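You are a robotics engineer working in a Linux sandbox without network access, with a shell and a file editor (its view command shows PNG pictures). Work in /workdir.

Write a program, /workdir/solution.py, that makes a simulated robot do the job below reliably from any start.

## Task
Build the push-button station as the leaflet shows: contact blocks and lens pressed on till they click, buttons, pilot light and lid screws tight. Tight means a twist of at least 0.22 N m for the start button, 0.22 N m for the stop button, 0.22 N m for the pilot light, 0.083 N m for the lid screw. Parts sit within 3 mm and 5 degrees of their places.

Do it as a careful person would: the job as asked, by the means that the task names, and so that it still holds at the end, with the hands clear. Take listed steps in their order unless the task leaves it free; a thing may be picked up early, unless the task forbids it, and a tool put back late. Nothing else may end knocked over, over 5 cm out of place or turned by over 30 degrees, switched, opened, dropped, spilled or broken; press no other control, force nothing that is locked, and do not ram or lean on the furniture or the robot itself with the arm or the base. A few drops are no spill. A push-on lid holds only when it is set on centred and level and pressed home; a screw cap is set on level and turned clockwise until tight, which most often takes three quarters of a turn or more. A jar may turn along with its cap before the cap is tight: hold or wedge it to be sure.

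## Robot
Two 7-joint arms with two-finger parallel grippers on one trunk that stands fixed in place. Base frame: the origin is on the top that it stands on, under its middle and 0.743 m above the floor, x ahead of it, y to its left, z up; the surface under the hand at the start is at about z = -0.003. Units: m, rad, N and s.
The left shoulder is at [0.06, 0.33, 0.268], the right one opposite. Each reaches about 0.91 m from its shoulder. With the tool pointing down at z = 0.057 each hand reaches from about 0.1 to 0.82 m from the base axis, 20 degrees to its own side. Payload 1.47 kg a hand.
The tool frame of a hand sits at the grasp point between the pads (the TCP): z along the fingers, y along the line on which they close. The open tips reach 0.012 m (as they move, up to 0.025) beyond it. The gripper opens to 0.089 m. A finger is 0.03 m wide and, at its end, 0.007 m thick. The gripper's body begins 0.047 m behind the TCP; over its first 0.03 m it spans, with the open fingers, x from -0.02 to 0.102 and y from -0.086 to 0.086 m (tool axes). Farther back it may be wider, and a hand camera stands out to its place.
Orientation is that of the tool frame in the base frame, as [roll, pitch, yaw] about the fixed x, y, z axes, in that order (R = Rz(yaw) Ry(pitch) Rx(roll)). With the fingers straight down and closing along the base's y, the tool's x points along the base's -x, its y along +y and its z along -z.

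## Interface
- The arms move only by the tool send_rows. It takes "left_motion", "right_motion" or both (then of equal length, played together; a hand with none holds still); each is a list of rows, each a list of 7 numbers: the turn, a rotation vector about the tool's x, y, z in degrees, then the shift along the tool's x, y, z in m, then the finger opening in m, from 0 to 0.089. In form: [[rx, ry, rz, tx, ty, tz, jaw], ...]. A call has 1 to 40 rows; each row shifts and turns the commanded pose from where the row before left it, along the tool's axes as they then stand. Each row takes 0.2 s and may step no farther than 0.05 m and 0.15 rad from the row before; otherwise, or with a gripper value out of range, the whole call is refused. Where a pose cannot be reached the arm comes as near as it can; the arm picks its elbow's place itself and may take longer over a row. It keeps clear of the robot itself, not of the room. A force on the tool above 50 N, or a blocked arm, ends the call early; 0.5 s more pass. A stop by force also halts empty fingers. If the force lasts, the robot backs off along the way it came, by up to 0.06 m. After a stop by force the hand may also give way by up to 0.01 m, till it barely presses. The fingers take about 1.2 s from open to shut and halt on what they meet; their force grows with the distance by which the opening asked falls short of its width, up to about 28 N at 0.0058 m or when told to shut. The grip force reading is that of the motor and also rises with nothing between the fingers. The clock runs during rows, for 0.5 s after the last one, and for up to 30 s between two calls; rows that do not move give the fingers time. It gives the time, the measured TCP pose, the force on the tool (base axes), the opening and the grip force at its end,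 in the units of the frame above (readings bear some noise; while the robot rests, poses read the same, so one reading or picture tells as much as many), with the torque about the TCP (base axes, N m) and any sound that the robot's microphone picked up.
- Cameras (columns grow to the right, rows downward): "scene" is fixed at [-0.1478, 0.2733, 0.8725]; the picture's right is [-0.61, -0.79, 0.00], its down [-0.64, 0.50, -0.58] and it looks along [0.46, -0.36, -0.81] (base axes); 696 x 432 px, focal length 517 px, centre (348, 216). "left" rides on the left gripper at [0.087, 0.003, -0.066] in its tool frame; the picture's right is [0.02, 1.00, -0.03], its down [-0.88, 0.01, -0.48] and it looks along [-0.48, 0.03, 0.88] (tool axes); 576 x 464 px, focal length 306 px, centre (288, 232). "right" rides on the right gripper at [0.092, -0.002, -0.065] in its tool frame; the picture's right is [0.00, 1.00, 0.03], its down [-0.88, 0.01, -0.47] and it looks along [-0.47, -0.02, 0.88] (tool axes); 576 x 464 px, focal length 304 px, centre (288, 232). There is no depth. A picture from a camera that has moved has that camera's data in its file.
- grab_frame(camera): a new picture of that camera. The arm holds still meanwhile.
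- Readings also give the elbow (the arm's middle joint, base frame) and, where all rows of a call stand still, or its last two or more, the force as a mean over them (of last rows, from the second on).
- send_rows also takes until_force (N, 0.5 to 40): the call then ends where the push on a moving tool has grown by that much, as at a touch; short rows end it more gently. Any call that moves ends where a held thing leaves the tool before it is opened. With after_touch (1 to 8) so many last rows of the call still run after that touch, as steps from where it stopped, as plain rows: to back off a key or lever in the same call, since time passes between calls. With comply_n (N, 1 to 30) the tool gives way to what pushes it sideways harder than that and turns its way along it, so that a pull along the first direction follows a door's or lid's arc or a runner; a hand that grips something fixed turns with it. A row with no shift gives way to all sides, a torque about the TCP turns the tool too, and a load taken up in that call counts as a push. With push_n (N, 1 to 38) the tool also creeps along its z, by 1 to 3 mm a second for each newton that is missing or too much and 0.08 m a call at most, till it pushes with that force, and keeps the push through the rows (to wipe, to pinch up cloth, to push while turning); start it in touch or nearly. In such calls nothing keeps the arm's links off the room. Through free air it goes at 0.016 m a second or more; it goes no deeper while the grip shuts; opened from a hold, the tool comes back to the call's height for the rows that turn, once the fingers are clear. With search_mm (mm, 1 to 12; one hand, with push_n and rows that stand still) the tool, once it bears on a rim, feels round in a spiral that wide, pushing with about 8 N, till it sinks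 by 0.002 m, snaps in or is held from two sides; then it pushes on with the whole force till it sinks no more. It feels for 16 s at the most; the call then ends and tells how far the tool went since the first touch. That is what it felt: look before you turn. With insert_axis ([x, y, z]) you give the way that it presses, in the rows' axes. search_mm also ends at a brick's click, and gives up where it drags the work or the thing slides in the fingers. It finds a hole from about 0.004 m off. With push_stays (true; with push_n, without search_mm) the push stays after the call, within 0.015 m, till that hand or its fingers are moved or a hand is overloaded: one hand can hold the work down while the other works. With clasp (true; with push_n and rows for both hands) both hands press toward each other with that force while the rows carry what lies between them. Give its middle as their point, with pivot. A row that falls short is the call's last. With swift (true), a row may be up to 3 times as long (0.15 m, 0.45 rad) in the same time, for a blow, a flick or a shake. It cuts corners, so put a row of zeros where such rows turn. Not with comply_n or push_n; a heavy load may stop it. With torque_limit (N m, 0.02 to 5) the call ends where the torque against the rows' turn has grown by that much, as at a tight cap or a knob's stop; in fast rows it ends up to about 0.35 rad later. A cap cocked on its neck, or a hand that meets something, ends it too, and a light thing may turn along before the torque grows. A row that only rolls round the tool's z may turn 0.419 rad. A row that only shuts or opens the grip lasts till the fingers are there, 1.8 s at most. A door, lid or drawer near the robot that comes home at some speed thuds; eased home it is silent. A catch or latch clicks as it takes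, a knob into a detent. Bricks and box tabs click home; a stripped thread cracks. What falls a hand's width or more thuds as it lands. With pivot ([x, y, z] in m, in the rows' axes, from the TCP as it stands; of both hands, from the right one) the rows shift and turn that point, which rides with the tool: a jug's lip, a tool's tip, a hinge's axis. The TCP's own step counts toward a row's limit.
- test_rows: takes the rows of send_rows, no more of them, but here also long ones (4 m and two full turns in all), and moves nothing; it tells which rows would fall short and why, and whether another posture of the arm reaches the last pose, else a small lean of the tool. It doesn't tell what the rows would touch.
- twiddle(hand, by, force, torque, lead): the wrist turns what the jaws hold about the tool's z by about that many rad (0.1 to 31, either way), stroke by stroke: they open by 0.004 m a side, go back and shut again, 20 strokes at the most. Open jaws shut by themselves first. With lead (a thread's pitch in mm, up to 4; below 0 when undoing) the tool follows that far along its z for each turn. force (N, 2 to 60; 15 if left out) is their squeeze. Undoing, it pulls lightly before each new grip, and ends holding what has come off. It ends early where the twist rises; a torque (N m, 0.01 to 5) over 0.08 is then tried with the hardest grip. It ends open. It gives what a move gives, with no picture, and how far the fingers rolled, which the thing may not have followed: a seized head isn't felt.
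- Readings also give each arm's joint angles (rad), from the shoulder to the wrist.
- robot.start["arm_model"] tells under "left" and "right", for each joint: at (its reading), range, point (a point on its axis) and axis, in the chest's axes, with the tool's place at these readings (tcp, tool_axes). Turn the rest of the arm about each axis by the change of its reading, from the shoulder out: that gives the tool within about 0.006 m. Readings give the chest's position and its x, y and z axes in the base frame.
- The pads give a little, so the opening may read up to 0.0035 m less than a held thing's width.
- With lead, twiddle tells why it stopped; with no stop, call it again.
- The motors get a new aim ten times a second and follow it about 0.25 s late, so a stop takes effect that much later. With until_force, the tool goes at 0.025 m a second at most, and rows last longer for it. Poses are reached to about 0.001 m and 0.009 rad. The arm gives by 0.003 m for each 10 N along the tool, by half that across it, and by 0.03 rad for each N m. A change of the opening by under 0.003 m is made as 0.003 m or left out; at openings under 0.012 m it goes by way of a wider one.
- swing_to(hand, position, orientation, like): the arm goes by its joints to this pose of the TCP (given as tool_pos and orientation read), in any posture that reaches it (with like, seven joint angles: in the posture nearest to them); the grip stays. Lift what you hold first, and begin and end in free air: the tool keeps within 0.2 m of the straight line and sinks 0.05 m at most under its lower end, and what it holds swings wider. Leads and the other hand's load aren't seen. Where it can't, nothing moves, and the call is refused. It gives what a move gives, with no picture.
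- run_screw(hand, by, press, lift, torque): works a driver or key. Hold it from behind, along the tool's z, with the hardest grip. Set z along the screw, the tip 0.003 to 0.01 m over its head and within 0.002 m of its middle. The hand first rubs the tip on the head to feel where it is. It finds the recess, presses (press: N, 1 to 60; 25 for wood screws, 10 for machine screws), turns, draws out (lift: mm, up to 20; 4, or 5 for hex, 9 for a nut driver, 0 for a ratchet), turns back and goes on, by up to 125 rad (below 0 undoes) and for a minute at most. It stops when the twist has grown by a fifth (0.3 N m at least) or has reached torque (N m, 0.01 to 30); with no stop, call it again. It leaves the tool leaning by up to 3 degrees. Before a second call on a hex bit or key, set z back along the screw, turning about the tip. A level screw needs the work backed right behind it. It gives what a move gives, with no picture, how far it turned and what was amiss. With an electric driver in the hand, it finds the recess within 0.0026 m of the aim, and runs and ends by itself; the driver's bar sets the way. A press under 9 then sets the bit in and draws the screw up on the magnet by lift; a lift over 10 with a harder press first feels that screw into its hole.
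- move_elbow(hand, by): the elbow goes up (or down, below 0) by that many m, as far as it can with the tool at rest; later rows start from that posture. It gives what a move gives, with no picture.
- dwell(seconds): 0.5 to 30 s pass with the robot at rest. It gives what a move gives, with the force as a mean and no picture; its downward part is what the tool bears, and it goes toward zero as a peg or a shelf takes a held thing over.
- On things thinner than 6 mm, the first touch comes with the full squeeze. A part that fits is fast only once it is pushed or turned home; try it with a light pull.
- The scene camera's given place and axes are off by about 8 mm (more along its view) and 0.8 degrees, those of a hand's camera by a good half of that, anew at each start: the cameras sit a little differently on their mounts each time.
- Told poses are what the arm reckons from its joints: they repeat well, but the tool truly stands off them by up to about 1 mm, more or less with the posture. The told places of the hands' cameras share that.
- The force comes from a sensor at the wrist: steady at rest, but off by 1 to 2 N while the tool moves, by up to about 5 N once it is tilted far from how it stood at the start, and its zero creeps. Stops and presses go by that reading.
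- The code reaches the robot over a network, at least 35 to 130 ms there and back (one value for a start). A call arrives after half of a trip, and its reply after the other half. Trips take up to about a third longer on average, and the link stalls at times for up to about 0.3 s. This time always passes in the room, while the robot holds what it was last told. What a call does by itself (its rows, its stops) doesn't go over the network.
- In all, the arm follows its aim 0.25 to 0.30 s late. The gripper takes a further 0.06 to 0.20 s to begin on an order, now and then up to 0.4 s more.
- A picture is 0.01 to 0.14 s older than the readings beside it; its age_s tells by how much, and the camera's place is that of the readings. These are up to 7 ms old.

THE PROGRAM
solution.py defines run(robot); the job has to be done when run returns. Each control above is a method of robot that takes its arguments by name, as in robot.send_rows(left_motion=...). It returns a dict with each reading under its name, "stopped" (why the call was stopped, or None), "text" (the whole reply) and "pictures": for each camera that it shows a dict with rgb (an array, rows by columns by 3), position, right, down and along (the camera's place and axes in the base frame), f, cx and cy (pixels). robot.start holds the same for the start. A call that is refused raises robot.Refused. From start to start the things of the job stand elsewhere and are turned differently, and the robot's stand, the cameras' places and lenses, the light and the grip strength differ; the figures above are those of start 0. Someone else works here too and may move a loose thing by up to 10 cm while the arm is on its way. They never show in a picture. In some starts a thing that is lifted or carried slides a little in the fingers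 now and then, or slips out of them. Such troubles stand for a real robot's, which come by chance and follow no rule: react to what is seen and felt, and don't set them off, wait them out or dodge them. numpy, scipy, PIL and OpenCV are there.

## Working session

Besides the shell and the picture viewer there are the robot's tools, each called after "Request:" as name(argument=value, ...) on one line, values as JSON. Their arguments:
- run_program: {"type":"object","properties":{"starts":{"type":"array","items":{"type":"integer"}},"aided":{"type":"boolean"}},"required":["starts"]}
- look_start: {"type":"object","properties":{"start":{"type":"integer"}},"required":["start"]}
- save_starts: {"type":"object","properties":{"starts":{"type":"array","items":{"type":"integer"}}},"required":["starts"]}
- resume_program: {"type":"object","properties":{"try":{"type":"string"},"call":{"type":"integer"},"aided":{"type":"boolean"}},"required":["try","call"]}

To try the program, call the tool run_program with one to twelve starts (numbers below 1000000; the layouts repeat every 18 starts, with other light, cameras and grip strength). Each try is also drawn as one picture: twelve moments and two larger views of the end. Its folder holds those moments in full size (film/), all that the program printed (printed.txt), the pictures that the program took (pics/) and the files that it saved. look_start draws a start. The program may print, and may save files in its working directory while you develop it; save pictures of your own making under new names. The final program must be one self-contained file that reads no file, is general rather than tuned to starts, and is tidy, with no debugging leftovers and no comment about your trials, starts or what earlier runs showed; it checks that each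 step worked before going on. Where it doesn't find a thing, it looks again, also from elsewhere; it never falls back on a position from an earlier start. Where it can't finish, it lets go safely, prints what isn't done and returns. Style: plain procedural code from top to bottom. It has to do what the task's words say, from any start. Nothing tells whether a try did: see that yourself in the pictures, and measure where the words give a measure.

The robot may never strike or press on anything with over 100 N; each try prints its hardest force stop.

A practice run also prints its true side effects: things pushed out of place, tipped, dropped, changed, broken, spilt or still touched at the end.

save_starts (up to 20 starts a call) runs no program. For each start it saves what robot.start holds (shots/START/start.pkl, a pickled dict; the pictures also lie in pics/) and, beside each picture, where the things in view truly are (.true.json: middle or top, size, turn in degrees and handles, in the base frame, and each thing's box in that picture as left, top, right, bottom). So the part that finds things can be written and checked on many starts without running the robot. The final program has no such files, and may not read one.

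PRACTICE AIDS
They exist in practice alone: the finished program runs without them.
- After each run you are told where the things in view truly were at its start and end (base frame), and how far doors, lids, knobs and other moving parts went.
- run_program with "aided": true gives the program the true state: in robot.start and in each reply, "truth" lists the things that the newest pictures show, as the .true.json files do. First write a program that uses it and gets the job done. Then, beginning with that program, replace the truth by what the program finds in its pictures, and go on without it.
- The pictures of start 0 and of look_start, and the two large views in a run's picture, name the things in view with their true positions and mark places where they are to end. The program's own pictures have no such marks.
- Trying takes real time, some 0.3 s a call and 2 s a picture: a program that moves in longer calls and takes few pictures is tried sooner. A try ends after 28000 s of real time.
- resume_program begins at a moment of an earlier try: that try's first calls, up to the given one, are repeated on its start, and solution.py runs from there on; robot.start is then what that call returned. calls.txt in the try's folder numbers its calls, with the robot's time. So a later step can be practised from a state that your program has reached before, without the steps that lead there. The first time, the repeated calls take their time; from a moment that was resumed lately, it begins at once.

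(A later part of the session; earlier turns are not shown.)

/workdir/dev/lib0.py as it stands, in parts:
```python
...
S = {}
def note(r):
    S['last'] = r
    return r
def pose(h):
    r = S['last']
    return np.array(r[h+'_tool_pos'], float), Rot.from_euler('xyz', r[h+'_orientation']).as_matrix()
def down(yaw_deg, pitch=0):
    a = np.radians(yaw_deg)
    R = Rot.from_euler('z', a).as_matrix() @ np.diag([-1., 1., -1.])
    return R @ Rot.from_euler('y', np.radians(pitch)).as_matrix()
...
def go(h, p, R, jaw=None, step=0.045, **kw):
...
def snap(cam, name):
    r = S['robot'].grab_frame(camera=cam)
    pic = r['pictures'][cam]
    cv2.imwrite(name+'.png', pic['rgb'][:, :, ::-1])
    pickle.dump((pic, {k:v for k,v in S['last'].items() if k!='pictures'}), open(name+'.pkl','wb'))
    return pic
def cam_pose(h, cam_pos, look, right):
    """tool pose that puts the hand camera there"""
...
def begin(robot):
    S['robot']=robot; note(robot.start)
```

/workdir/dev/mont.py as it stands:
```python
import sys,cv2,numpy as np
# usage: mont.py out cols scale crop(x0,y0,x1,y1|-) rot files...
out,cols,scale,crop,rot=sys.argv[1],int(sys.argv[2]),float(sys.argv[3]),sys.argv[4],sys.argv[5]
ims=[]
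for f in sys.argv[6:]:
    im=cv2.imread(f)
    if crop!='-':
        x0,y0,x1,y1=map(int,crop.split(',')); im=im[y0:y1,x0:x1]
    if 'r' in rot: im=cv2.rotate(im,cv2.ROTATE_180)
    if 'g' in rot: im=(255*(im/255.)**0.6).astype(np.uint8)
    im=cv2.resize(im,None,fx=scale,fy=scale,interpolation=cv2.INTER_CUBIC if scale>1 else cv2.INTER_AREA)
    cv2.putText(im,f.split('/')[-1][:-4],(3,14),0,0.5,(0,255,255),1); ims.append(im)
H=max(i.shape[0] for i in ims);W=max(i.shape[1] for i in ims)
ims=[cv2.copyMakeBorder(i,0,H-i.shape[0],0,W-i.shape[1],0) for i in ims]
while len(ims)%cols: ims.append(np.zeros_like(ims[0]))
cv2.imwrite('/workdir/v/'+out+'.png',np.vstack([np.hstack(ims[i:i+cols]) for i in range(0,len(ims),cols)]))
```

View /workdir/v/a.png

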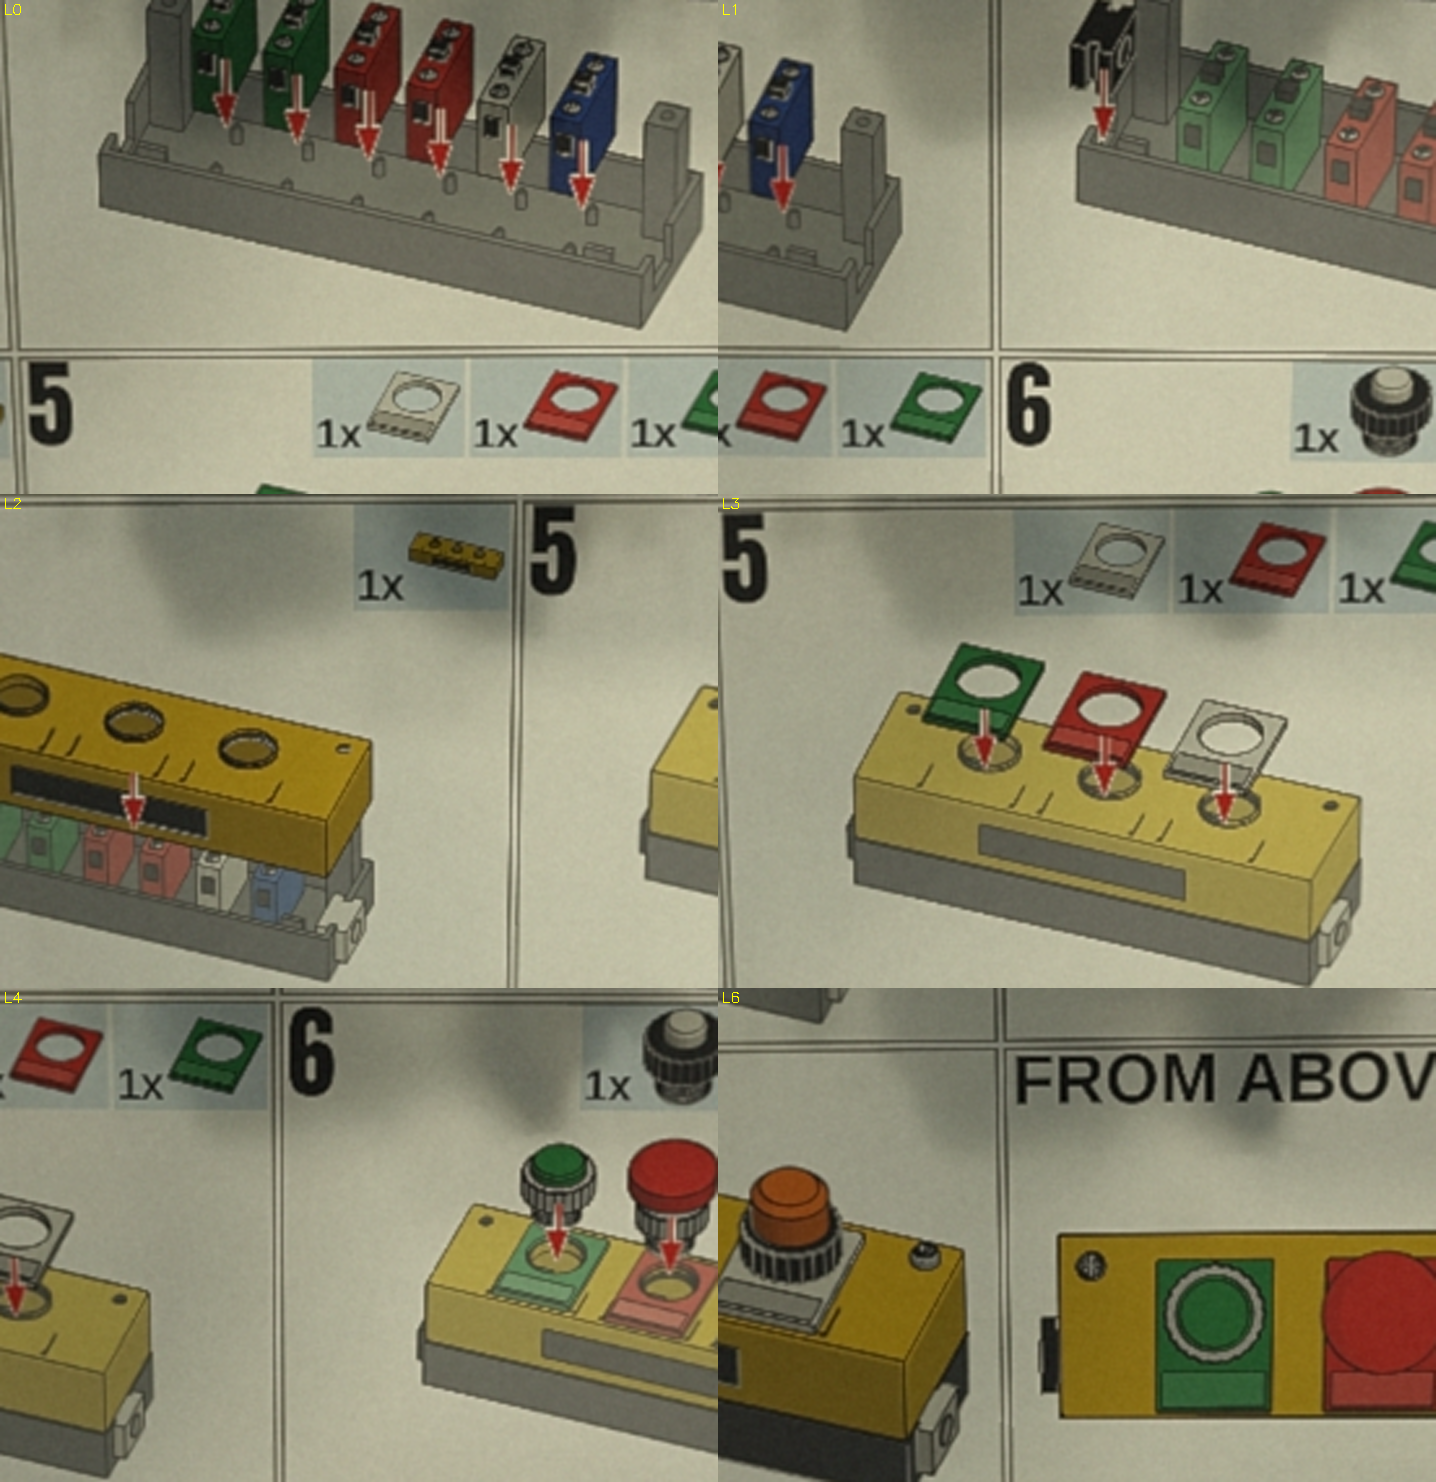

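View /workdir/v/b.png

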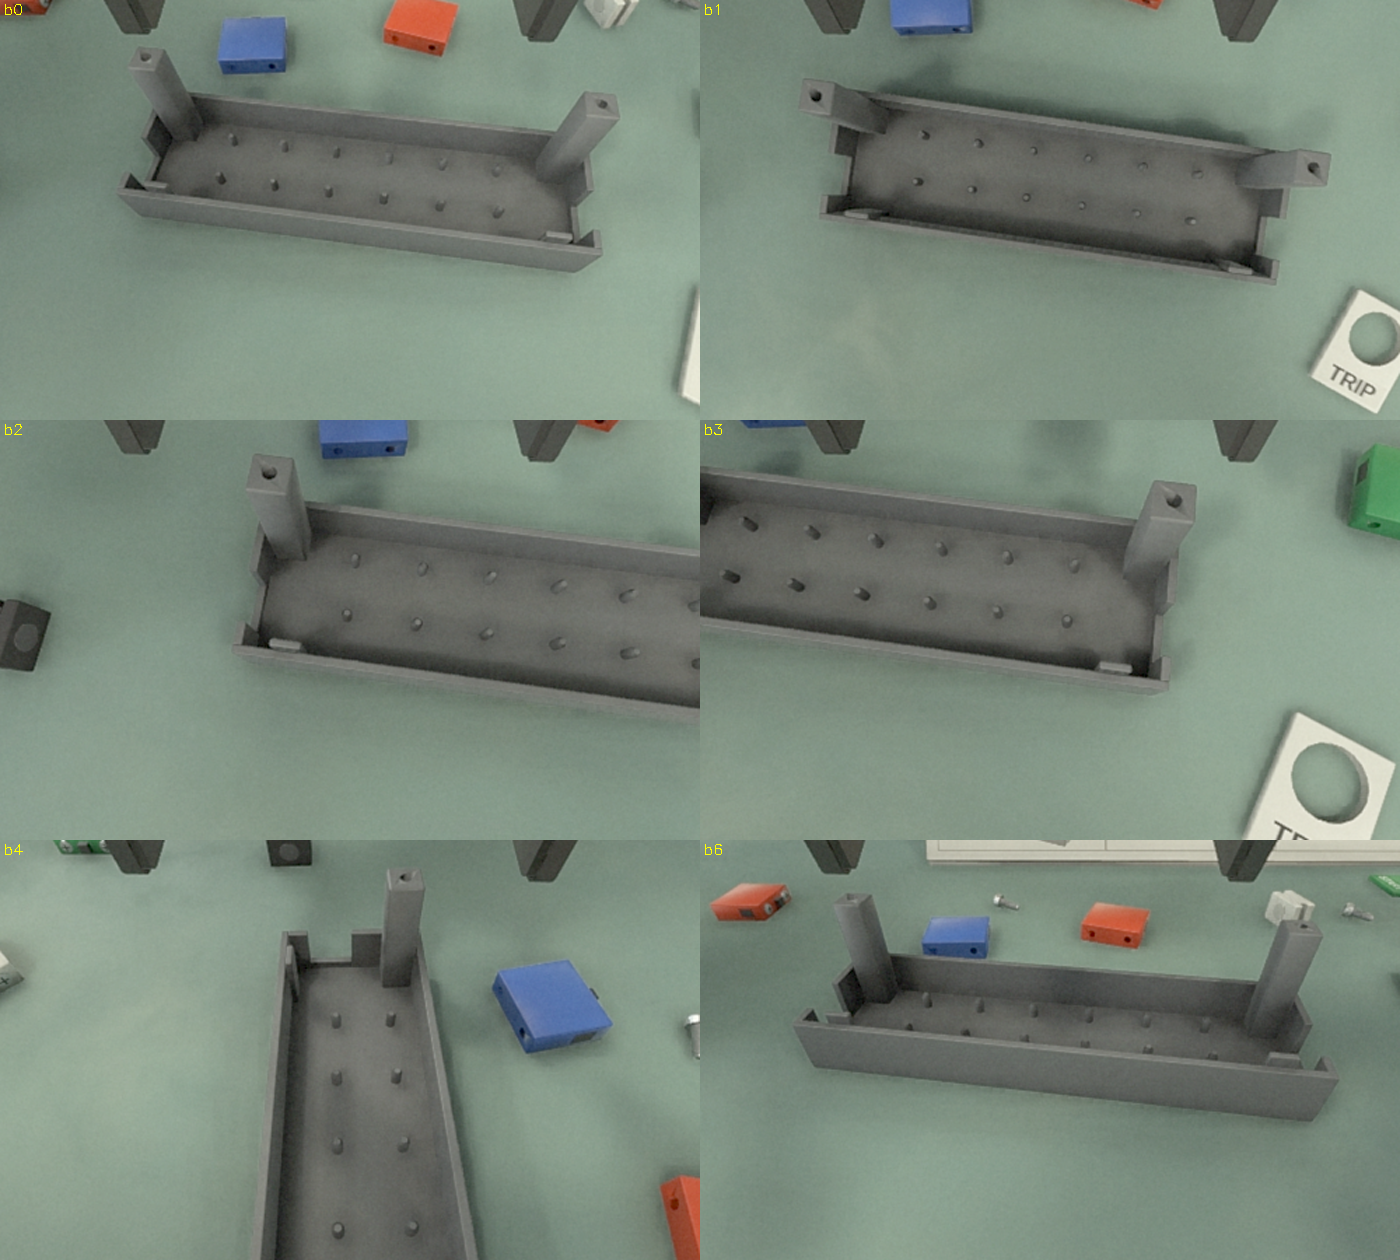

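```bash
cd /workdir; python3 -c "
import json,collections
T=collections.defaultdict(list)
for s in range(18):
    d=json.load(open(f'shots/{s}/pics/000_scene.true.json'))
    for t in d['things']: T[t['name']].append((s,t))
for n,l in T.items():
    print(n,len(l),set(tuple(t['size']) for s,t in l))
    print('   tilt',[(s,t['tilt'],t['foot_top_z']) for s,t in l if t['tilt'] not in (0,) and not('block' in n and t['tilt']==90)])
    if 'box' in n: print('   ',[(s,t['centre'][:2],t['yaw'],t['foot_top_z'][0]) for s,t in l])
    import numpy as np
    c=np.array([t['centre'] for s,t in l]); print('   range',c.min(0),c.max(0))
"; cd runs/004_start0;  python3 ../../dev/mont.py a 3 2.5 200,160,380,300 rg k0.png k3.png k5.png
```

```text
button box base 18 {(0.211, 0.061, 0.058), (0.208, 0.06, 0.057), (0.214, 0.062, 0.059), (0.188, 0.055, 0.052), (0.207, 0.06, 0.057), (0.216, 0.063, 0.06), (0.204, 0.059, 0.056), (0.209, 0.061, 0.058), (0.191, 0.055, 0.053), (0.203, 0.059, 0.056), (0.191, 0.056, 0.053), (0.202, 0.059, 0.055), (0.187, 0.054, 0.052), (0.195, 0.057, 0.054), (0.2, 0.058, 0.055), (0.206, 0.06, 0.057)}
   tilt []
    [(0, [0.339, -0.104], -98.0, -0.003), (1, [0.315, 0.086], -82.0, -0.005), (2, [0.238, -0.035], 175.0, -0.001), (3, [0.371, -0.085], 35.0, -0.009), (4, [0.285, -0.188], 9.0, -0.007), (5, [0.291, -0.168], -102.0, -0.001), (6, [0.406, -0.062], 142.0, -0.004), (7, [0.274, 0.199], 168.0, -0.006), (8, [0.314, -0.189], -76.0, -0.003), (9, [0.157, -0.123], -86.0, -0.005), (10, [0.39, -0.099], -58.0, -0.01), (11, [0.442, -0.396], 122.0, -0.004), (12, [0.375, -0.304], 150.0, -0.005), (13, [0.184, -0.054], -114.0, -0.008), (14, [0.281, -0.101], -81.0, -0.006), (15, [0.173, 0.149], 87.0, -0.004), (16, [0.335, 0.038], -85.0, -0.004), (17, [0.409, 0.094], -23.0, -0.004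)]
   range [ 0.157 -0.396  0.018] [0.442 0.199 0.028]
cable grommet 17 {(0.014, 0.024, 0.018), (0.015, 0.025, 0.019), (0.013, 0.022, 0.017), (0.014, 0.023, 0.017), (0.013, 0.023, 0.017), (0.015, 0.025, 0.018), (0.014, 0.025, 0.018), (0.015, 0.026, 0.019)}
   tilt []
   range [ 0.14  -0.337 -0.001] [0.446 0.292 0.008]
blanking grommet 18 {(0.014, 0.024, 0.018), (0.015, 0.025, 0.019), (0.013, 0.022, 0.017), (0.014, 0.023, 0.017), (0.013, 0.023, 0.017), (0.015, 0.025, 0.018), (0.014, 0.025, 0.018), (0.015, 0.026, 0.019)}
   tilt []
   range [ 0.08  -0.31  -0.001] [0.477 0.338 0.008]
button box lid 18 {(0.203, 0.059, 0.037), (0.209, 0.061, 0.038), (0.214, 0.062, 0.039), (0.211, 0.061, 0.039), (0.188, 0.055, 0.034), (0.216, 0.063, 0.039), (0.191, 0.055, 0.035), (0.206, 0.06, 0.038), (0.207, 0.06, 0.038), (0.202, 0.059, 0.037), (0.204, 0.059, 0.037), (0.2, 0.058, 0.036), (0.208, 0.06, 0.038), (0.195, 0.057, 0.036), (0.191, 0.056, 0.035), (0.187, 0.054, 0.034)}
   tilt []
    [(0, [0.373, 0.236], -158.0, -0.003), (1, [0.165, 0.499], 175.0, -0.005), (2, [0.408, 0.105], -103.0, -0.001), (3, [0.409, 0.194], -91.0, -0.009), (4, [0.403, 0.132], -105.0, -0.007), (5, [0.446, 0.022], -130.0, -0.001), (6, [0.428, 0.149], 102.0, -0.004), (7, [0.532, 0.334], -169.0, -0.006), (8, [0.41, 0.079], -84.0, -0.003), (9, [0.404, 0.086], 99.0, -0.005), (10, [0.396, 0.117], -39.0, -0.01), (11, [0.292, 0.066], -38.0, -0.004), (12, [0.46, 0.026], -72.0, -0.005), (13, [0.411, 0.308], -96.0, -0.008), (14, [0.364, 0.156], 89.0, -0.006), (15, [0.382, 0.049], -54.0, -0.004), (16, [0.378, 0.316], -84.0, -0.004), (17, [0.248, 0.502], -152.0, -0.004)]
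   range [0.165 0.022 0.009] [0.532 0.502 0.018]
green legend plate 18 {(0.034, 0.045, 0.004), (0.038, 0.051, 0.004), (0.039, 0.052, 0.004), (0.037, 0.05, 0.004), (0.035, 0.047, 0.004), (0.036, 0.048, 0.004), (0.034, 0.046, 0.004), (0.037, 0.049, 0.004), (0.038, 0.05, 0.004)}
   tilt [(12, 18, [-0.005, 0.015]), (17, 5, [-0.004, 0.005])]
   range [ 0.115 -0.432 -0.008] [0.594 0.042 0.005]
red legend plate 17 {(0.034, 0.045, 0.004), (0.038, 0.051, 0.004), (0.039, 0.052, 0.004), (0.034, 0.046, 0.004), (0.035, 0.047, 0.004), (0.036, 0.048, 0.004), (0.037, 0.05, 0.004), (0.037, 0.049, 0.004), (0.038, 0.05, 0.004)}
   tilt []
   range [ 0.065 -0.471 -0.008] [0.482 0.2   0.001]
white legend plate 18 {(0.034, 0.045, 0.004), (0.038, 0.051, 0.004), (0.039, 0.052, 0.004), (0.037, 0.05, 0.004), (0.035, 0.047, 0.004), (0.036, 0.048, 0.004), (0.034, 0.046, 0.004), (0.037, 0.049, 0.004), (0.038, 0.05, 0.004)}
   tilt []
   range [ 0.065 -0.546 -0.008] [0.854 0.173 0.001]
green contact block 31 {(0.012, 0.038, 0.04), (0.011, 0.034, 0.035), (0.012, 0.037, 0.038), (0.012, 0.036, 0.037), (0.012, 0.038, 0.039), (0.011, 0.035, 0.036)}
   tilt []
   range [ 0.071 -0.3   -0.004] [0.503 0.424 0.005]
red contact block 36 {(0.012, 0.038, 0.04), (0.011, 0.034, 0.035), (0.012, 0.037, 0.038), (0.012, 0.036, 0.037), (0.012, 0.038, 0.039), (0.011, 0.035, 0.036), (0.013, 0.039, 0.04)}
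   tilt []
   range [ 0.03  -0.23  -0.004] [0.477 0.415 0.005]
white contact block 18 {(0.012, 0.038, 0.04), (0.011, 0.034, 0.035), (0.012, 0.037, 0.038), (0.012, 0.036, 0.037), (0.012, 0.038, 0.039), (0.011, 0.035, 0.036), (0.013, 0.039, 0.04)}
   tilt []
   range [ 0.101 -0.241 -0.004] [0.506 0.398 0.005]
blue contact block 17 {(0.012, 0.038, 0.04), (0.011, 0.034, 0.035), (0.012, 0.037, 0.038), (0.012, 0.036, 0.037), (0.012, 0.038, 0.039), (0.011, 0.035, 0.036), (0.013, 0.039, 0.04)}
   tilt []
   range [ 0.068 -0.349 -0.004] [0.573 0.366 0.005]
start button 17 {(0.029, 0.029, 0.03), (0.03, 0.03, 0.031), (0.033, 0.033, 0.033), (0.034, 0.034, 0.034), (0.031, 0.031, 0.031), (0.032, 0.032, 0.032), (0.03, 0.03, 0.03), (0.033, 0.033, 0.034), (0.031, 0.031, 0.032), (0.032, 0.032, 0.033)}
   tilt []
   range [ 0.113 -0.556  0.006] [0.601 0.115 0.016]
stop button 18 {(0.039, 0.039, 0.05), (0.037, 0.037, 0.047), (0.04, 0.04, 0.051), (0.041, 0.041, 0.051), (0.039, 0.039, 0.049), (0.036, 0.036, 0.046), (0.04, 0.04, 0.05), (0.038, 0.038, 0.048), (0.041, 0.041, 0.052), (0.036, 0.036, 0.045)}
   tilt [(0, 80, [-0.009, 0.037]), (1, 80, [-0.011, 0.038]), (2, 80, [-0.007, 0.041]), (3, 80, [-0.022, 0.038]), (4, 80, [-0.013, 0.03]), (5, 80, [-0.012, 0.043]), (6, 80, [-0.01, 0.034]), (7, 80, [-0.014, 0.037]), (8, 80, [-0.016, 0.046]), (9, 80, [-0.016, 0.041]), (10, 80, [-0.022, 0.038]), (11, 80, [-0.015, 0.044]), (12, 80, [-0.011, 0.033]), (13, 80, [-0.02, 0.038]), (14, 80, [-0.017, 0.04]), (15, 80, [-0.01, 0.036]), (16, 80, [-0.012, 0.039]), (17, 80, [-0.011, 0.039])]
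   range [ 0.16  -0.503  0.008] [ 0.539 -0.005  0.017]
pilot light 18 {(0.032, 0.032, 0.035), (0.033, 0.033, 0.035), (0.031, 0.031, 0.033), (0.032, 0.032, 0.034), (0.029, 0.029, 0.031), (0.034, 0.034, 0.036), (0.03, 0.03, 0.032)}
   tilt []
   range [ 0.158 -0.439  0.007] [0.581 0.274 0.016]
amber lens 7 {(0.023, 0.023, 0.014), (0.024, 0.024, 0.015), (0.025, 0.025, 0.015), (0.026, 0.026, 0.016)}
   tilt []
   range [ 0.167 -0.574 -0.002] [0.389 0.274 0.007]
lid screw 2 {(0.01, 0.01, 0.019), (0.009, 0.009, 0.017)}
   tilt [(8, 80, [-0.007, 0.008]), (12, 80, [-0.009, 0.005])]
   range [ 0.143 -0.577 -0.002] [ 0.433 -0.512  0.   ]
```

View /workdir/v/a.png

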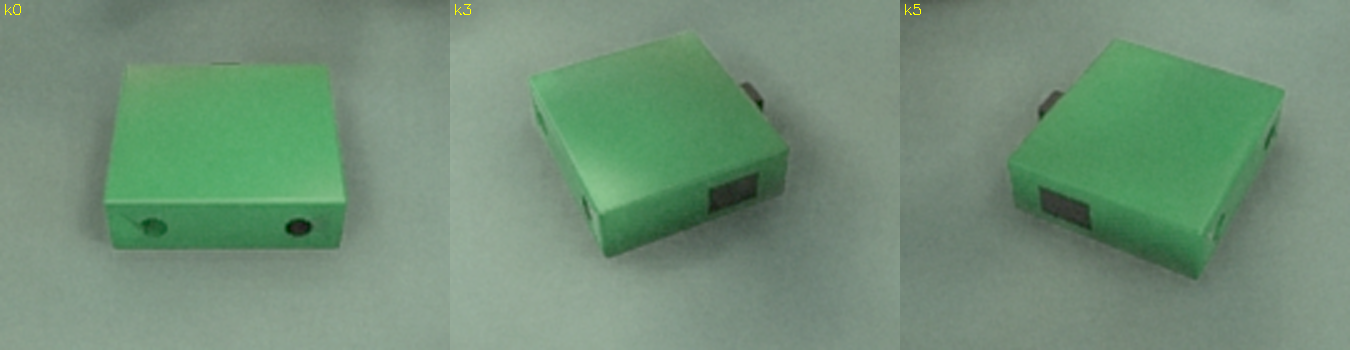

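```bash
cd /workdir/dev; cat > kin0.py <<'EOF'
def rotm(a, t):
    x, y, z = a; c, s = np.cos(t), np.sin(t); k = 1-c
    return np.array([[c+x*x*k, x*y*k-z*s, x*z*k+y*s], [y*x*k+z*s, c+y*y*k, y*z*k-x*s], [z*x*k-y*s, z*y*k+x*s, c+z*z*k]])
def fk(h, q):
    m = S['arm'][h]
    R, t = np.eye(3), np.zeros(3)
    P, A = np.zeros((7,3)), np.zeros((7,3))
    for i in range(7):
        P[i], A[i] = R@m['point'][i]+t, R@m['axis'][i]
        Q = rotm(A[i], q[i]-m['at'][i])
        R, t = Q@R, Q@(t-P[i])+P[i]
    return R@m['tcp']+t, R@m['R'], P, A
def load_arms(start):
    S['arm'] = {}
    c = np.array(start['chest position']); C = np.array(start['chest axes']).T
    for h, m in start['arm_model'].items():
        ax = np.array(m['axis'])@C.T
        S['arm'][h] = dict(at=np.array(m['at']), lim=np.array(m['range']), point=np.array(m['point'])@C.T+c, axis=ax/np.linalg.norm(ax,axis=1)[:,None], tcp=C@m['tcp']+c, R=Rot.from_matrix(C@np.array(m['tool_axes']).T).as_matrix())
def ik(h, p, R, q, iters=60):
    lim = S['arm'][h]['lim']; q = np.array(q, float)
    for it in range(iters):
        p0, R0, P, A = fk(h, q)
        e = np.r_[p-p0, 0.3*Rot.from_matrix(R@R0.T).as_rotvec()]
        J = np.vstack([np.cross(A, p0-P).T, 0.3*A.T])
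        Ji = J.T@np.linalg.inv(J@J.T+1e-4*np.eye(6))
        g = -np.array([0,0,1.0,0,0.3,0,0])*q*0.3
        dq = Ji@e + (np.eye(7)-Ji@J)@g*(it<iters-10)
        dq *= min(1, 0.4/(np.abs(dq).max()+1e-9))
        q = np.clip(q+dq, lim[:,0]+0.05, lim[:,1]-0.05)
    return q, np.linalg.norm(e)
def best_q(h, p, R):
    best=None
    sh = S['arm'][h]['point'][0]; sg = S['arm'][h]['axis'][0][2]
    b = np.arctan2(p[1]-sh[1], p[0]-sh[0])*np.sign(sg)
    for q7 in (-2,0,2):
        q,e = ik(h,p,R,[b,0,0,2,0,1.2,q7])
        c = e*1000+abs(q[2])+0.3*abs(q[4])+0.2*abs(q[6])
        if best is None or c<best[0]: best=(c,q,e)
    return best[1],best[2]
def swing(h,p,R):
    q,e=best_q(h,np.array(p),R)
    t0=S['last']['clock']
    try:
        r=note(S['robot'].swing_to(hand=h,position=[float(v) for v in p],orientation=Rot.from_matrix(R).as_euler('xyz').tolist(),like=q.tolist()))
    except S['robot'].Refused as ex:
        print('refused',ex,np.round(q,2),e); return None
    p2,R2=pose(h)
    print('swing',h,np.round(p,3),'err',np.round((p2-p)*1000,1),round(np.degrees(Rot.from_matrix(R.T@R2).magnitude()),2),'dt',round(r['clock']-t0,1),'q',np.round(q,2),'dq',np.round(np.array(r[h+'_joint angles'])-q,2),'fkerr',np.round(1000*(fk(h,r[h+'_joint angles'])[0]-p2),1),r['stopped'])
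    return r
def look(h, target, az, el, dist, name):
    a,e=np.radians(az),np.radians(el)
    d=np.array([np.cos(a)*np.cos(e),np.sin(a)*np.cos(e),-np.sin(e)])
    p,R=cam_pose(h,np.array(target)-dist*d,d,[-np.sin(a),np.cos(a),0])
    p0,R0=pose(h)
    if p0[2]<0.2: go(h,[p0[0],p0[1],0.2],R0)
    if swing(h,[p[0],p[1],max(0.2,p[2])],R) is None: return
    go(h,p,R); snap(h,name)
EOF
cat > t3.py <<'EOF'
def run(robot):
    begin(robot); load_arms(robot.start)
    h='left'
    g=np.array([0.334,0.081,0.006])
    look(h,g,-7,45,0.125,'g0'); look(h,g,83,45,0.125,'g1'); look(h,g,173,45,0.125,'g2'); look(h,g,-97,88,0.14,'g3')
    l=np.array([0.373,0.236,0.03])
    look(h,l,-68,85,0.17,'l0'); look(h,l,-68,45,0.17,'l1'); look(h,l,112,45,0.17,'l2'); look(h,l+[0.06,0.03,0],22,55,0.13,'l3')
    a=np.array([0.181,0.155,0.004])
    look(h,a,180,40,0.125,'n0'); look(h,a,180,85,0.14,'n1')
    look(h,[0.477,0.1,0.003],90,40,0.125,'k0'); look(h,[0.477,0.1,0.003],-90,40,0.125,'k1')
    go('left',[0.35,0.3,0.3],pose('left')[1])
    h='right'
    s=np.array([0.431,-0.365,0.014])
    look(h,s,0,85,0.15,'s0'); look(h,s,0,45,0.13,'s1'); look(h,s,-90,45,0.13,'s2')
    s=np.array([0.457,-0.252,0.006]); look(h,s,0,45,0.125,'w0');look(h,s,-76,45,0.125,'w1'); look(h,[0.475,-0.27,0.0],0,80,0.13,'w2')
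    s=np.array([0.209,-0.556,0.013]); look(h,s,150,35,0.13,'t0'); look(h,s,150,85,0.15,'t1')
    s=np.array([0.159,-0.406,0.013]); look(h,s,170,40,0.13,'p0')
    look(h,[0.262,-0.249,0],0,40,0.125,'e0')
    look(h,[0.41,-0.56,0.09],-80,25,0.22,'d0')
    look(h,[0.44,-0.46,0.0],-40,60,0.17,'d1')
    go(h,[0.35,-0.3,0.3],pose(h)[1])
    # fingers of the left hand seen by the right
    swing('left',[0.35,0.03,0.25],down(-90))
    look(h,[0.35,0.03,0.30],90,10,0.28,'f0')
    go('left',[0.35,0.03,0.25],down(0)); snap(h,'f1')
    go('left',[0.35,0.03,0.25],down(0),0.0); note(robot.dwell(seconds=1.5)); snap(h,'f2'); snap('left','f2l')
    go('left',[0.35,0.03,0.25],down(90),0.0); snap(h,'f3')
    go('left',[0.35,0.03,0.25],down(90),0.035); note(robot.dwell(seconds=1.5)); snap(h,'f4'); snap('left','f4l')
EOF
cat lib0.py kin0.py t3.py > ../solution.py
```

```text
(no output)
```

Request:
run_program(starts=[0])

```text
start 0: the program ran to its end; ended at 156 s after 112 calls; force stops 0; side effects: none; picture: runs/005_start0/film.png
truly, at the start (base frame, m): button box base middle [0.339, -0.104, 0.024], turned -98.0 degrees; cable grommet middle [0.334, 0.081, 0.006], turned -97.0 degrees; blanking grommet middle [0.457, -0.252, 0.006], turned -76.0 degrees; button box lid middle [0.373, 0.236, 0.015], turned -158.0 degrees; green legend plate middle [0.515, -0.371, -0.001], turned 177.0 degrees; red legend plate middle [0.384, -0.471, -0.001], turned -113.0 degrees; white legend plate middle [0.262, -0.249, -0.001], turned -119.0 degrees; green contact block middle [0.375, -0.3, 0.003], turned 163.0 degrees; green contact block middle [0.223, 0.121, 0.003], turned 79.0 degrees; red contact block middle [0.477, 0.1, 0.003], turned 89.0 degrees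; red contact block middle [0.445, -0.141, 0.003], turned 160.0 degrees; white contact block middle [0.186, 0.012, 0.003], turned 127.0 degrees; blue contact block middle [0.429, -0.046, 0.003], turned -178.0 degrees; start button middle [0.209, -0.556, 0.013], turned -30.0 degrees; stop button middle [0.431, -0.365, 0.014], turned -80.0 degrees; pilot light middle [0.159, -0.406, 0.013], turned 155.0 degrees
truly, at the end (base frame, m): button box base middle [0.339, -0.104, 0.024], turned -98.0 degrees; cable grommet middle [0.334, 0.081, 0.006], turned -97.0 degrees; blanking grommet middle [0.457, -0.252, 0.006], turned -76.0 degrees; button box lid middle [0.373, 0.236, 0.015], turned -158.0 degrees; green legend plate middle [0.515, -0.371, -0.001], turned 177.0 degrees; red legend plate middle [0.384, -0.471, -0.001], turned -113.0 degrees; green contact block middle [0.223, 0.121, 0.003], turned 79.0 degrees; red contact block middle [0.477, 0.1, 0.003], turned 89.0 degrees; red contact block middle [0.445, -0.141, 0.003], turned 160.0 degrees; white contact block middle [0.186, 0.012, 0.003], turned 127.0 degrees; blue contact block middle [0.429, -0.046, 0.003], turned -178.0 degrees; start button middle [0.209, -0.556, 0.013], turned -30.0 degrees; stop button middle [0.431, -0.365, 0.014], turned -80.0 degrees; pilot light middle [0.159, -0.406, 0.013], turned 155.0 degrees; amber lens middle [0.181, 0.155, 0.004], turned 25.0 degrees; lid screw middle [0.48, -0.07, 0.001], turned -171.0 degrees
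1.37  0.05  3.09 -0.12  1.07 -2.62] dq [ 0.03 -0.01 -0.03  0.   -0.04  0.01  0.02] fkerr [-0.4 -0.3 -0.1] None
go right [ 0.2759 -0.2455  0.055 ] err [ 0.6  1.2 73.1] 0.28 None t 125.8 F [0.5, 0.8, 0.1] w 0.0888 [1.443, -2.016, -1.025, 3.163, -1.415, 1.902, -1.836]
go right [ 0.2765 -0.2443  0.2   ] err [ 0.  -0.3 -0.2] 0.19 None t 126.8 F [0.3, 0.4, -0.5] w 0.0888 [1.602, -1.777, -0.639, 2.972, -1.061, 1.829, -1.768]
swing right [ 0.398 -0.474  0.2  ] err [-0.2  0.4  0. ] 0.22 dt 2.9 q [-0.24 -0.46  0.11  2.69 -0.79  0.83 -1.36] dq [-0.   -0.    0.01  0.   -0.    0.    0.  ] fkerr [-0.5 -0.4 -0.1] None
go right [ 0.3984 -0.4738  0.1869] err [-0.3 -0.3  0.3] 0.3 None t 130.4 F [0.4, 0.5, 0.2] w 0.0888 [-0.25, -0.435, 0.115, 2.707, -0.82, 0.794, -1.321]
go right [ 0.3981 -0.4741  0.2   ] err [ 0.2  0.2 -0.7] 0.18 None t 131.3 F [0.2, 0.4, 0.3] w 0.0888 [-0.236, -0.457, 0.108, 2.69, -0.789, 0.827, -1.36]
swing right [ 0.449 -0.463  0.2  ] err [-0.3 -0.  -0.3] 0.21 dt 2.4 q [-0.33 -0.19 -0.    2.34  0.02  0.95 -2.79] dq [ 0.02 -0.   -0.02  0.   -0.01 -0.    0.01] fkerr [-0.4 -0.2 -0.6] None
go right [ 0.4494 -0.4633  0.0859] err [0.9 0.1 0.3] 0.4 None t 134.8 F [0.4, 0.6, 0.3] w 0.0888 [-0.298, 0.028, -0.037, 2.478, 0.035, 0.595, -2.806]
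go right [ 0.35 -0.3   0.3 ] err [-0.9  1.6 -1.5] 0.44 None t 136.9 F [0.3, 0.0, -0.1] w 0.0888 [-0.148, -0.714, 0.19, 2.445, 0.127, 1.353, -2.468]
swing left [0.35 0.03 0.25] err [-0.6 -0.5  0.2] 0.23 dt 1.9 q [ 0.8  -0.19 -0.    2.18  0.    1.15  2.37] dq [-0.05 -0.    0.05  0.    0.01 -0.   -0.  ] fkerr [ 0.3 -0.4  0.4] None
swing right [ 0.346 -0.138  0.381] err [ 0.1 -0.4  0.3] 0.1 dt 5.2 q [ 0.22 -0.65 -0.14  2.42  0.84  1.38  1.48] dq [-0.02  0.    0.01 -0.    0.01  0.01 -0.01] fkerr [-0.1 -0.1 -0. ] None
go right [ 0.3465 -0.1381  0.3815] err [ 0.  -0.3  0.1] 0.14 None t 144.8 F [0.1, 0.8, -0.2] w 0.0888 [0.199, -0.649, -0.129, 2.419, 0.85, 1.389, 1.475]
go left [0.35 0.03 0.25] err [ 0.3 -0.5 -0.6] 4.39 None t 148.0 F [-0.1, 0.4, 0.1] w 0.0888 [-0.929, -1.168, 1.131, 2.082, 1.0, 1.721, 3.061]
go left [0.35 0.03 0.25] err [-0.1  0.1 -0.1] 4.39 None t 149.3 F [-0.1, -0.1, 0.3] w 0.0052 [-0.925, -1.164, 1.129, 2.086, 0.997, 1.719, 3.061]
go left [0.35 0.03 0.25] err [-0.1  0.2 -0.1] 94.39 None t 152.3 F [-0.1, 0.1, 0.3] w 0.0 [-0.925, -1.164, 1.129, 2.086, 0.997, 1.719, 3.061]
go left [0.35 0.03 0.25] err [-0.1  0.2 -0.2] 94.39 None t 153.6 F [-0.2, 0.1, 0.2] w 0.0348 [-0.925, -1.164, 1.129, 2.086, 0.997, 1.719, 3.061]
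```

```bash
cd /workdir/runs/005_start0; grep -E "swing|refus" printed.txt | cut -c1-200 | head -14; python3 ../../dev/mont.py a 4 2.2 208,162,368,302 rg g0.png g1.png g2.png g3.png n0.png n1.png k0.png k1.png s0.png s1.png s2.png w0.png w1.png w2.png t0.png t1.png p0.png e0.png; python3 ../../dev/mont.py b 3 0.85 - rg l0.png l1.png l2.png l3.png d0.png d1.png f0.png f1.png f2.png
```

```text
swing left [0.346 0.072 0.2  ] err [-0.1 -0.4  0.4] 0.23 dt 1.6 q [ 0.76 -0.42  0.04  2.61 -0.22  0.72 -2.35] dq [ 0.01 -0.   -0.   -0.   -0.   -0.    0.01] fkerr [-0.3 -0.5  0.1] None
swing left [0.343 0.093 0.2  ] err [0.7 0.3 0.2] 0.21 dt 2.6 q [ 0.82 -0.18  0.01  2.3  -0.25  1.2  -0.77] dq [-0.07 -0.    0.06  0.    0.01 -0.   -0.01] fkerr [-0.1  0.2 -0.2] None
swing left [0.322 0.09  0.2  ] err [-0.4  0.  -0.2] 0.36 dt 2.2 q [ 0.67 -0.14 -0.01  2.25  0.13  1.29  0.47] dq [-0.02  0.    0.02 -0.    0.    0.    0.01] fkerr [ 0.  -0.3 -0.1] None
swing left [0.322 0.039 0.2  ] err [ 0.2 -0.3  0. ] 0.27 dt 3.1 q [ 1.    0.06 -0.    2.04 -0.27  1.43  2.53] dq [-0.05  0.    0.05 -0.01 -0.    0.01  0.  ] fkerr [-0.3 -0.6  0.1] None
swing left [0.381 0.197 0.2  ] err [-0.3  0.3  0.1] 0.25 dt 1.5 q [ 0.53 -0.1   0.01  2.22 -0.23  1.38  2.56] dq [-0. -0.  0.  0. -0. -0.  0.] fkerr [ 0.4 -0.3 -0.3] None
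swing left [0.36 0.25 0.2 ] err [-0.3  0.2  0.1] 0.41 dt 1.5 q [ 0.16 -0.64 -0.06  2.73  0.28  0.95  1.88] dq [ 0.02 -0.01 -0.02  0.   -0.01 -0.01  0.  ] fkerr [ 0.1 -0.4  0.2] None
swing left [0.386 0.222 0.2  ] err [ 0.3 -0.   0. ] 0.15 dt 3.7 q [ 0.44 -0.24  0.01  2.36 -0.22  1.23 -0.66] dq [ 0.02  0.   -0.02 -0.   -0.01  0.    0.01] fkerr [ 0.2 -0.6  0.3] None
swing left [0.453 0.267 0.2  ] err [ 0.1 -0.1 -0.1] 0.28 dt 2.9 q [ 0.17 -0.28  0.01  2.45 -0.05  0.87 -2.57] dq [ 0.03 -0.   -0.03  0.   -0.01 -0.    0.01] fkerr [ 0.1 -0.  -0.1] None
swing left [0.172 0.162 0.2  ] err [ 0.  -0.  -0.4] 0.18 dt 4.4 q [ 0.75 -0.7  -0.03  2.71  0.21  1.44  0.65] dq [-0.03 -0.    0.02  0.    0.01  0.   -0.02] fkerr [-0.1 -0.2 -0. ] None
swing left [0.14  0.162 0.2  ] err [-0.6 -0.5  0.4] 0.18 dt 1.9 q [ 1.54 -1.19  0.09  2.97 -0.33  1.4   1.62] dq [-0.05 -0.01  0.05  0.    0.04 -0.02 -0.04] fkerr [ 0.4 -0.1  0.1] None
swing left [0.484 0.109 0.2  ] err [-0.4  0.4 -0.7] 0.18 dt 4.3 q [ 0.64  0.2  -0.02  1.87 -0.33  1.29 -0.84] dq [ 0.02  0.   -0.03 -0.    0.01 -0.   -0.  ] fkerr [ 0.6 -0.4  0.8] None
swing left [0.47  0.091 0.2  ] err [-0.2  0.4  0.3] 0.12 dt 3.6 q [ 0.4  -0.03 -0.01  2.21  0.46  0.89  1.65] dq [ 0.13 -0.   -0.13 -0.   -0.01  0.    0.  ] fkerr [ 0.2 -0.6  0.3] None
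swing right [ 0.478 -0.361  0.2  ] err [-0.2 -0.  -0.1] 0.14 dt 7.0 q [-0.01  0.19 -0.07  1.87  0.01  1.49  3.  ] dq [ 0.12  0.   -0.13  0.    0.02 -0.    0.04] fkerr [-0.2 -0.7 -0.2] None
swing right [ 0.446 -0.361  0.2  ] err [-0.4 -0.3 -0.1] 0.34 dt 1.8 q [-0.09 -0.44 -0.02  2.65  0.08  0.64  2.97] dq [-0.02  0.    0.02 -0.    0.02  0.   -0.02] fkerr [0.1 0.  0.1] None
```

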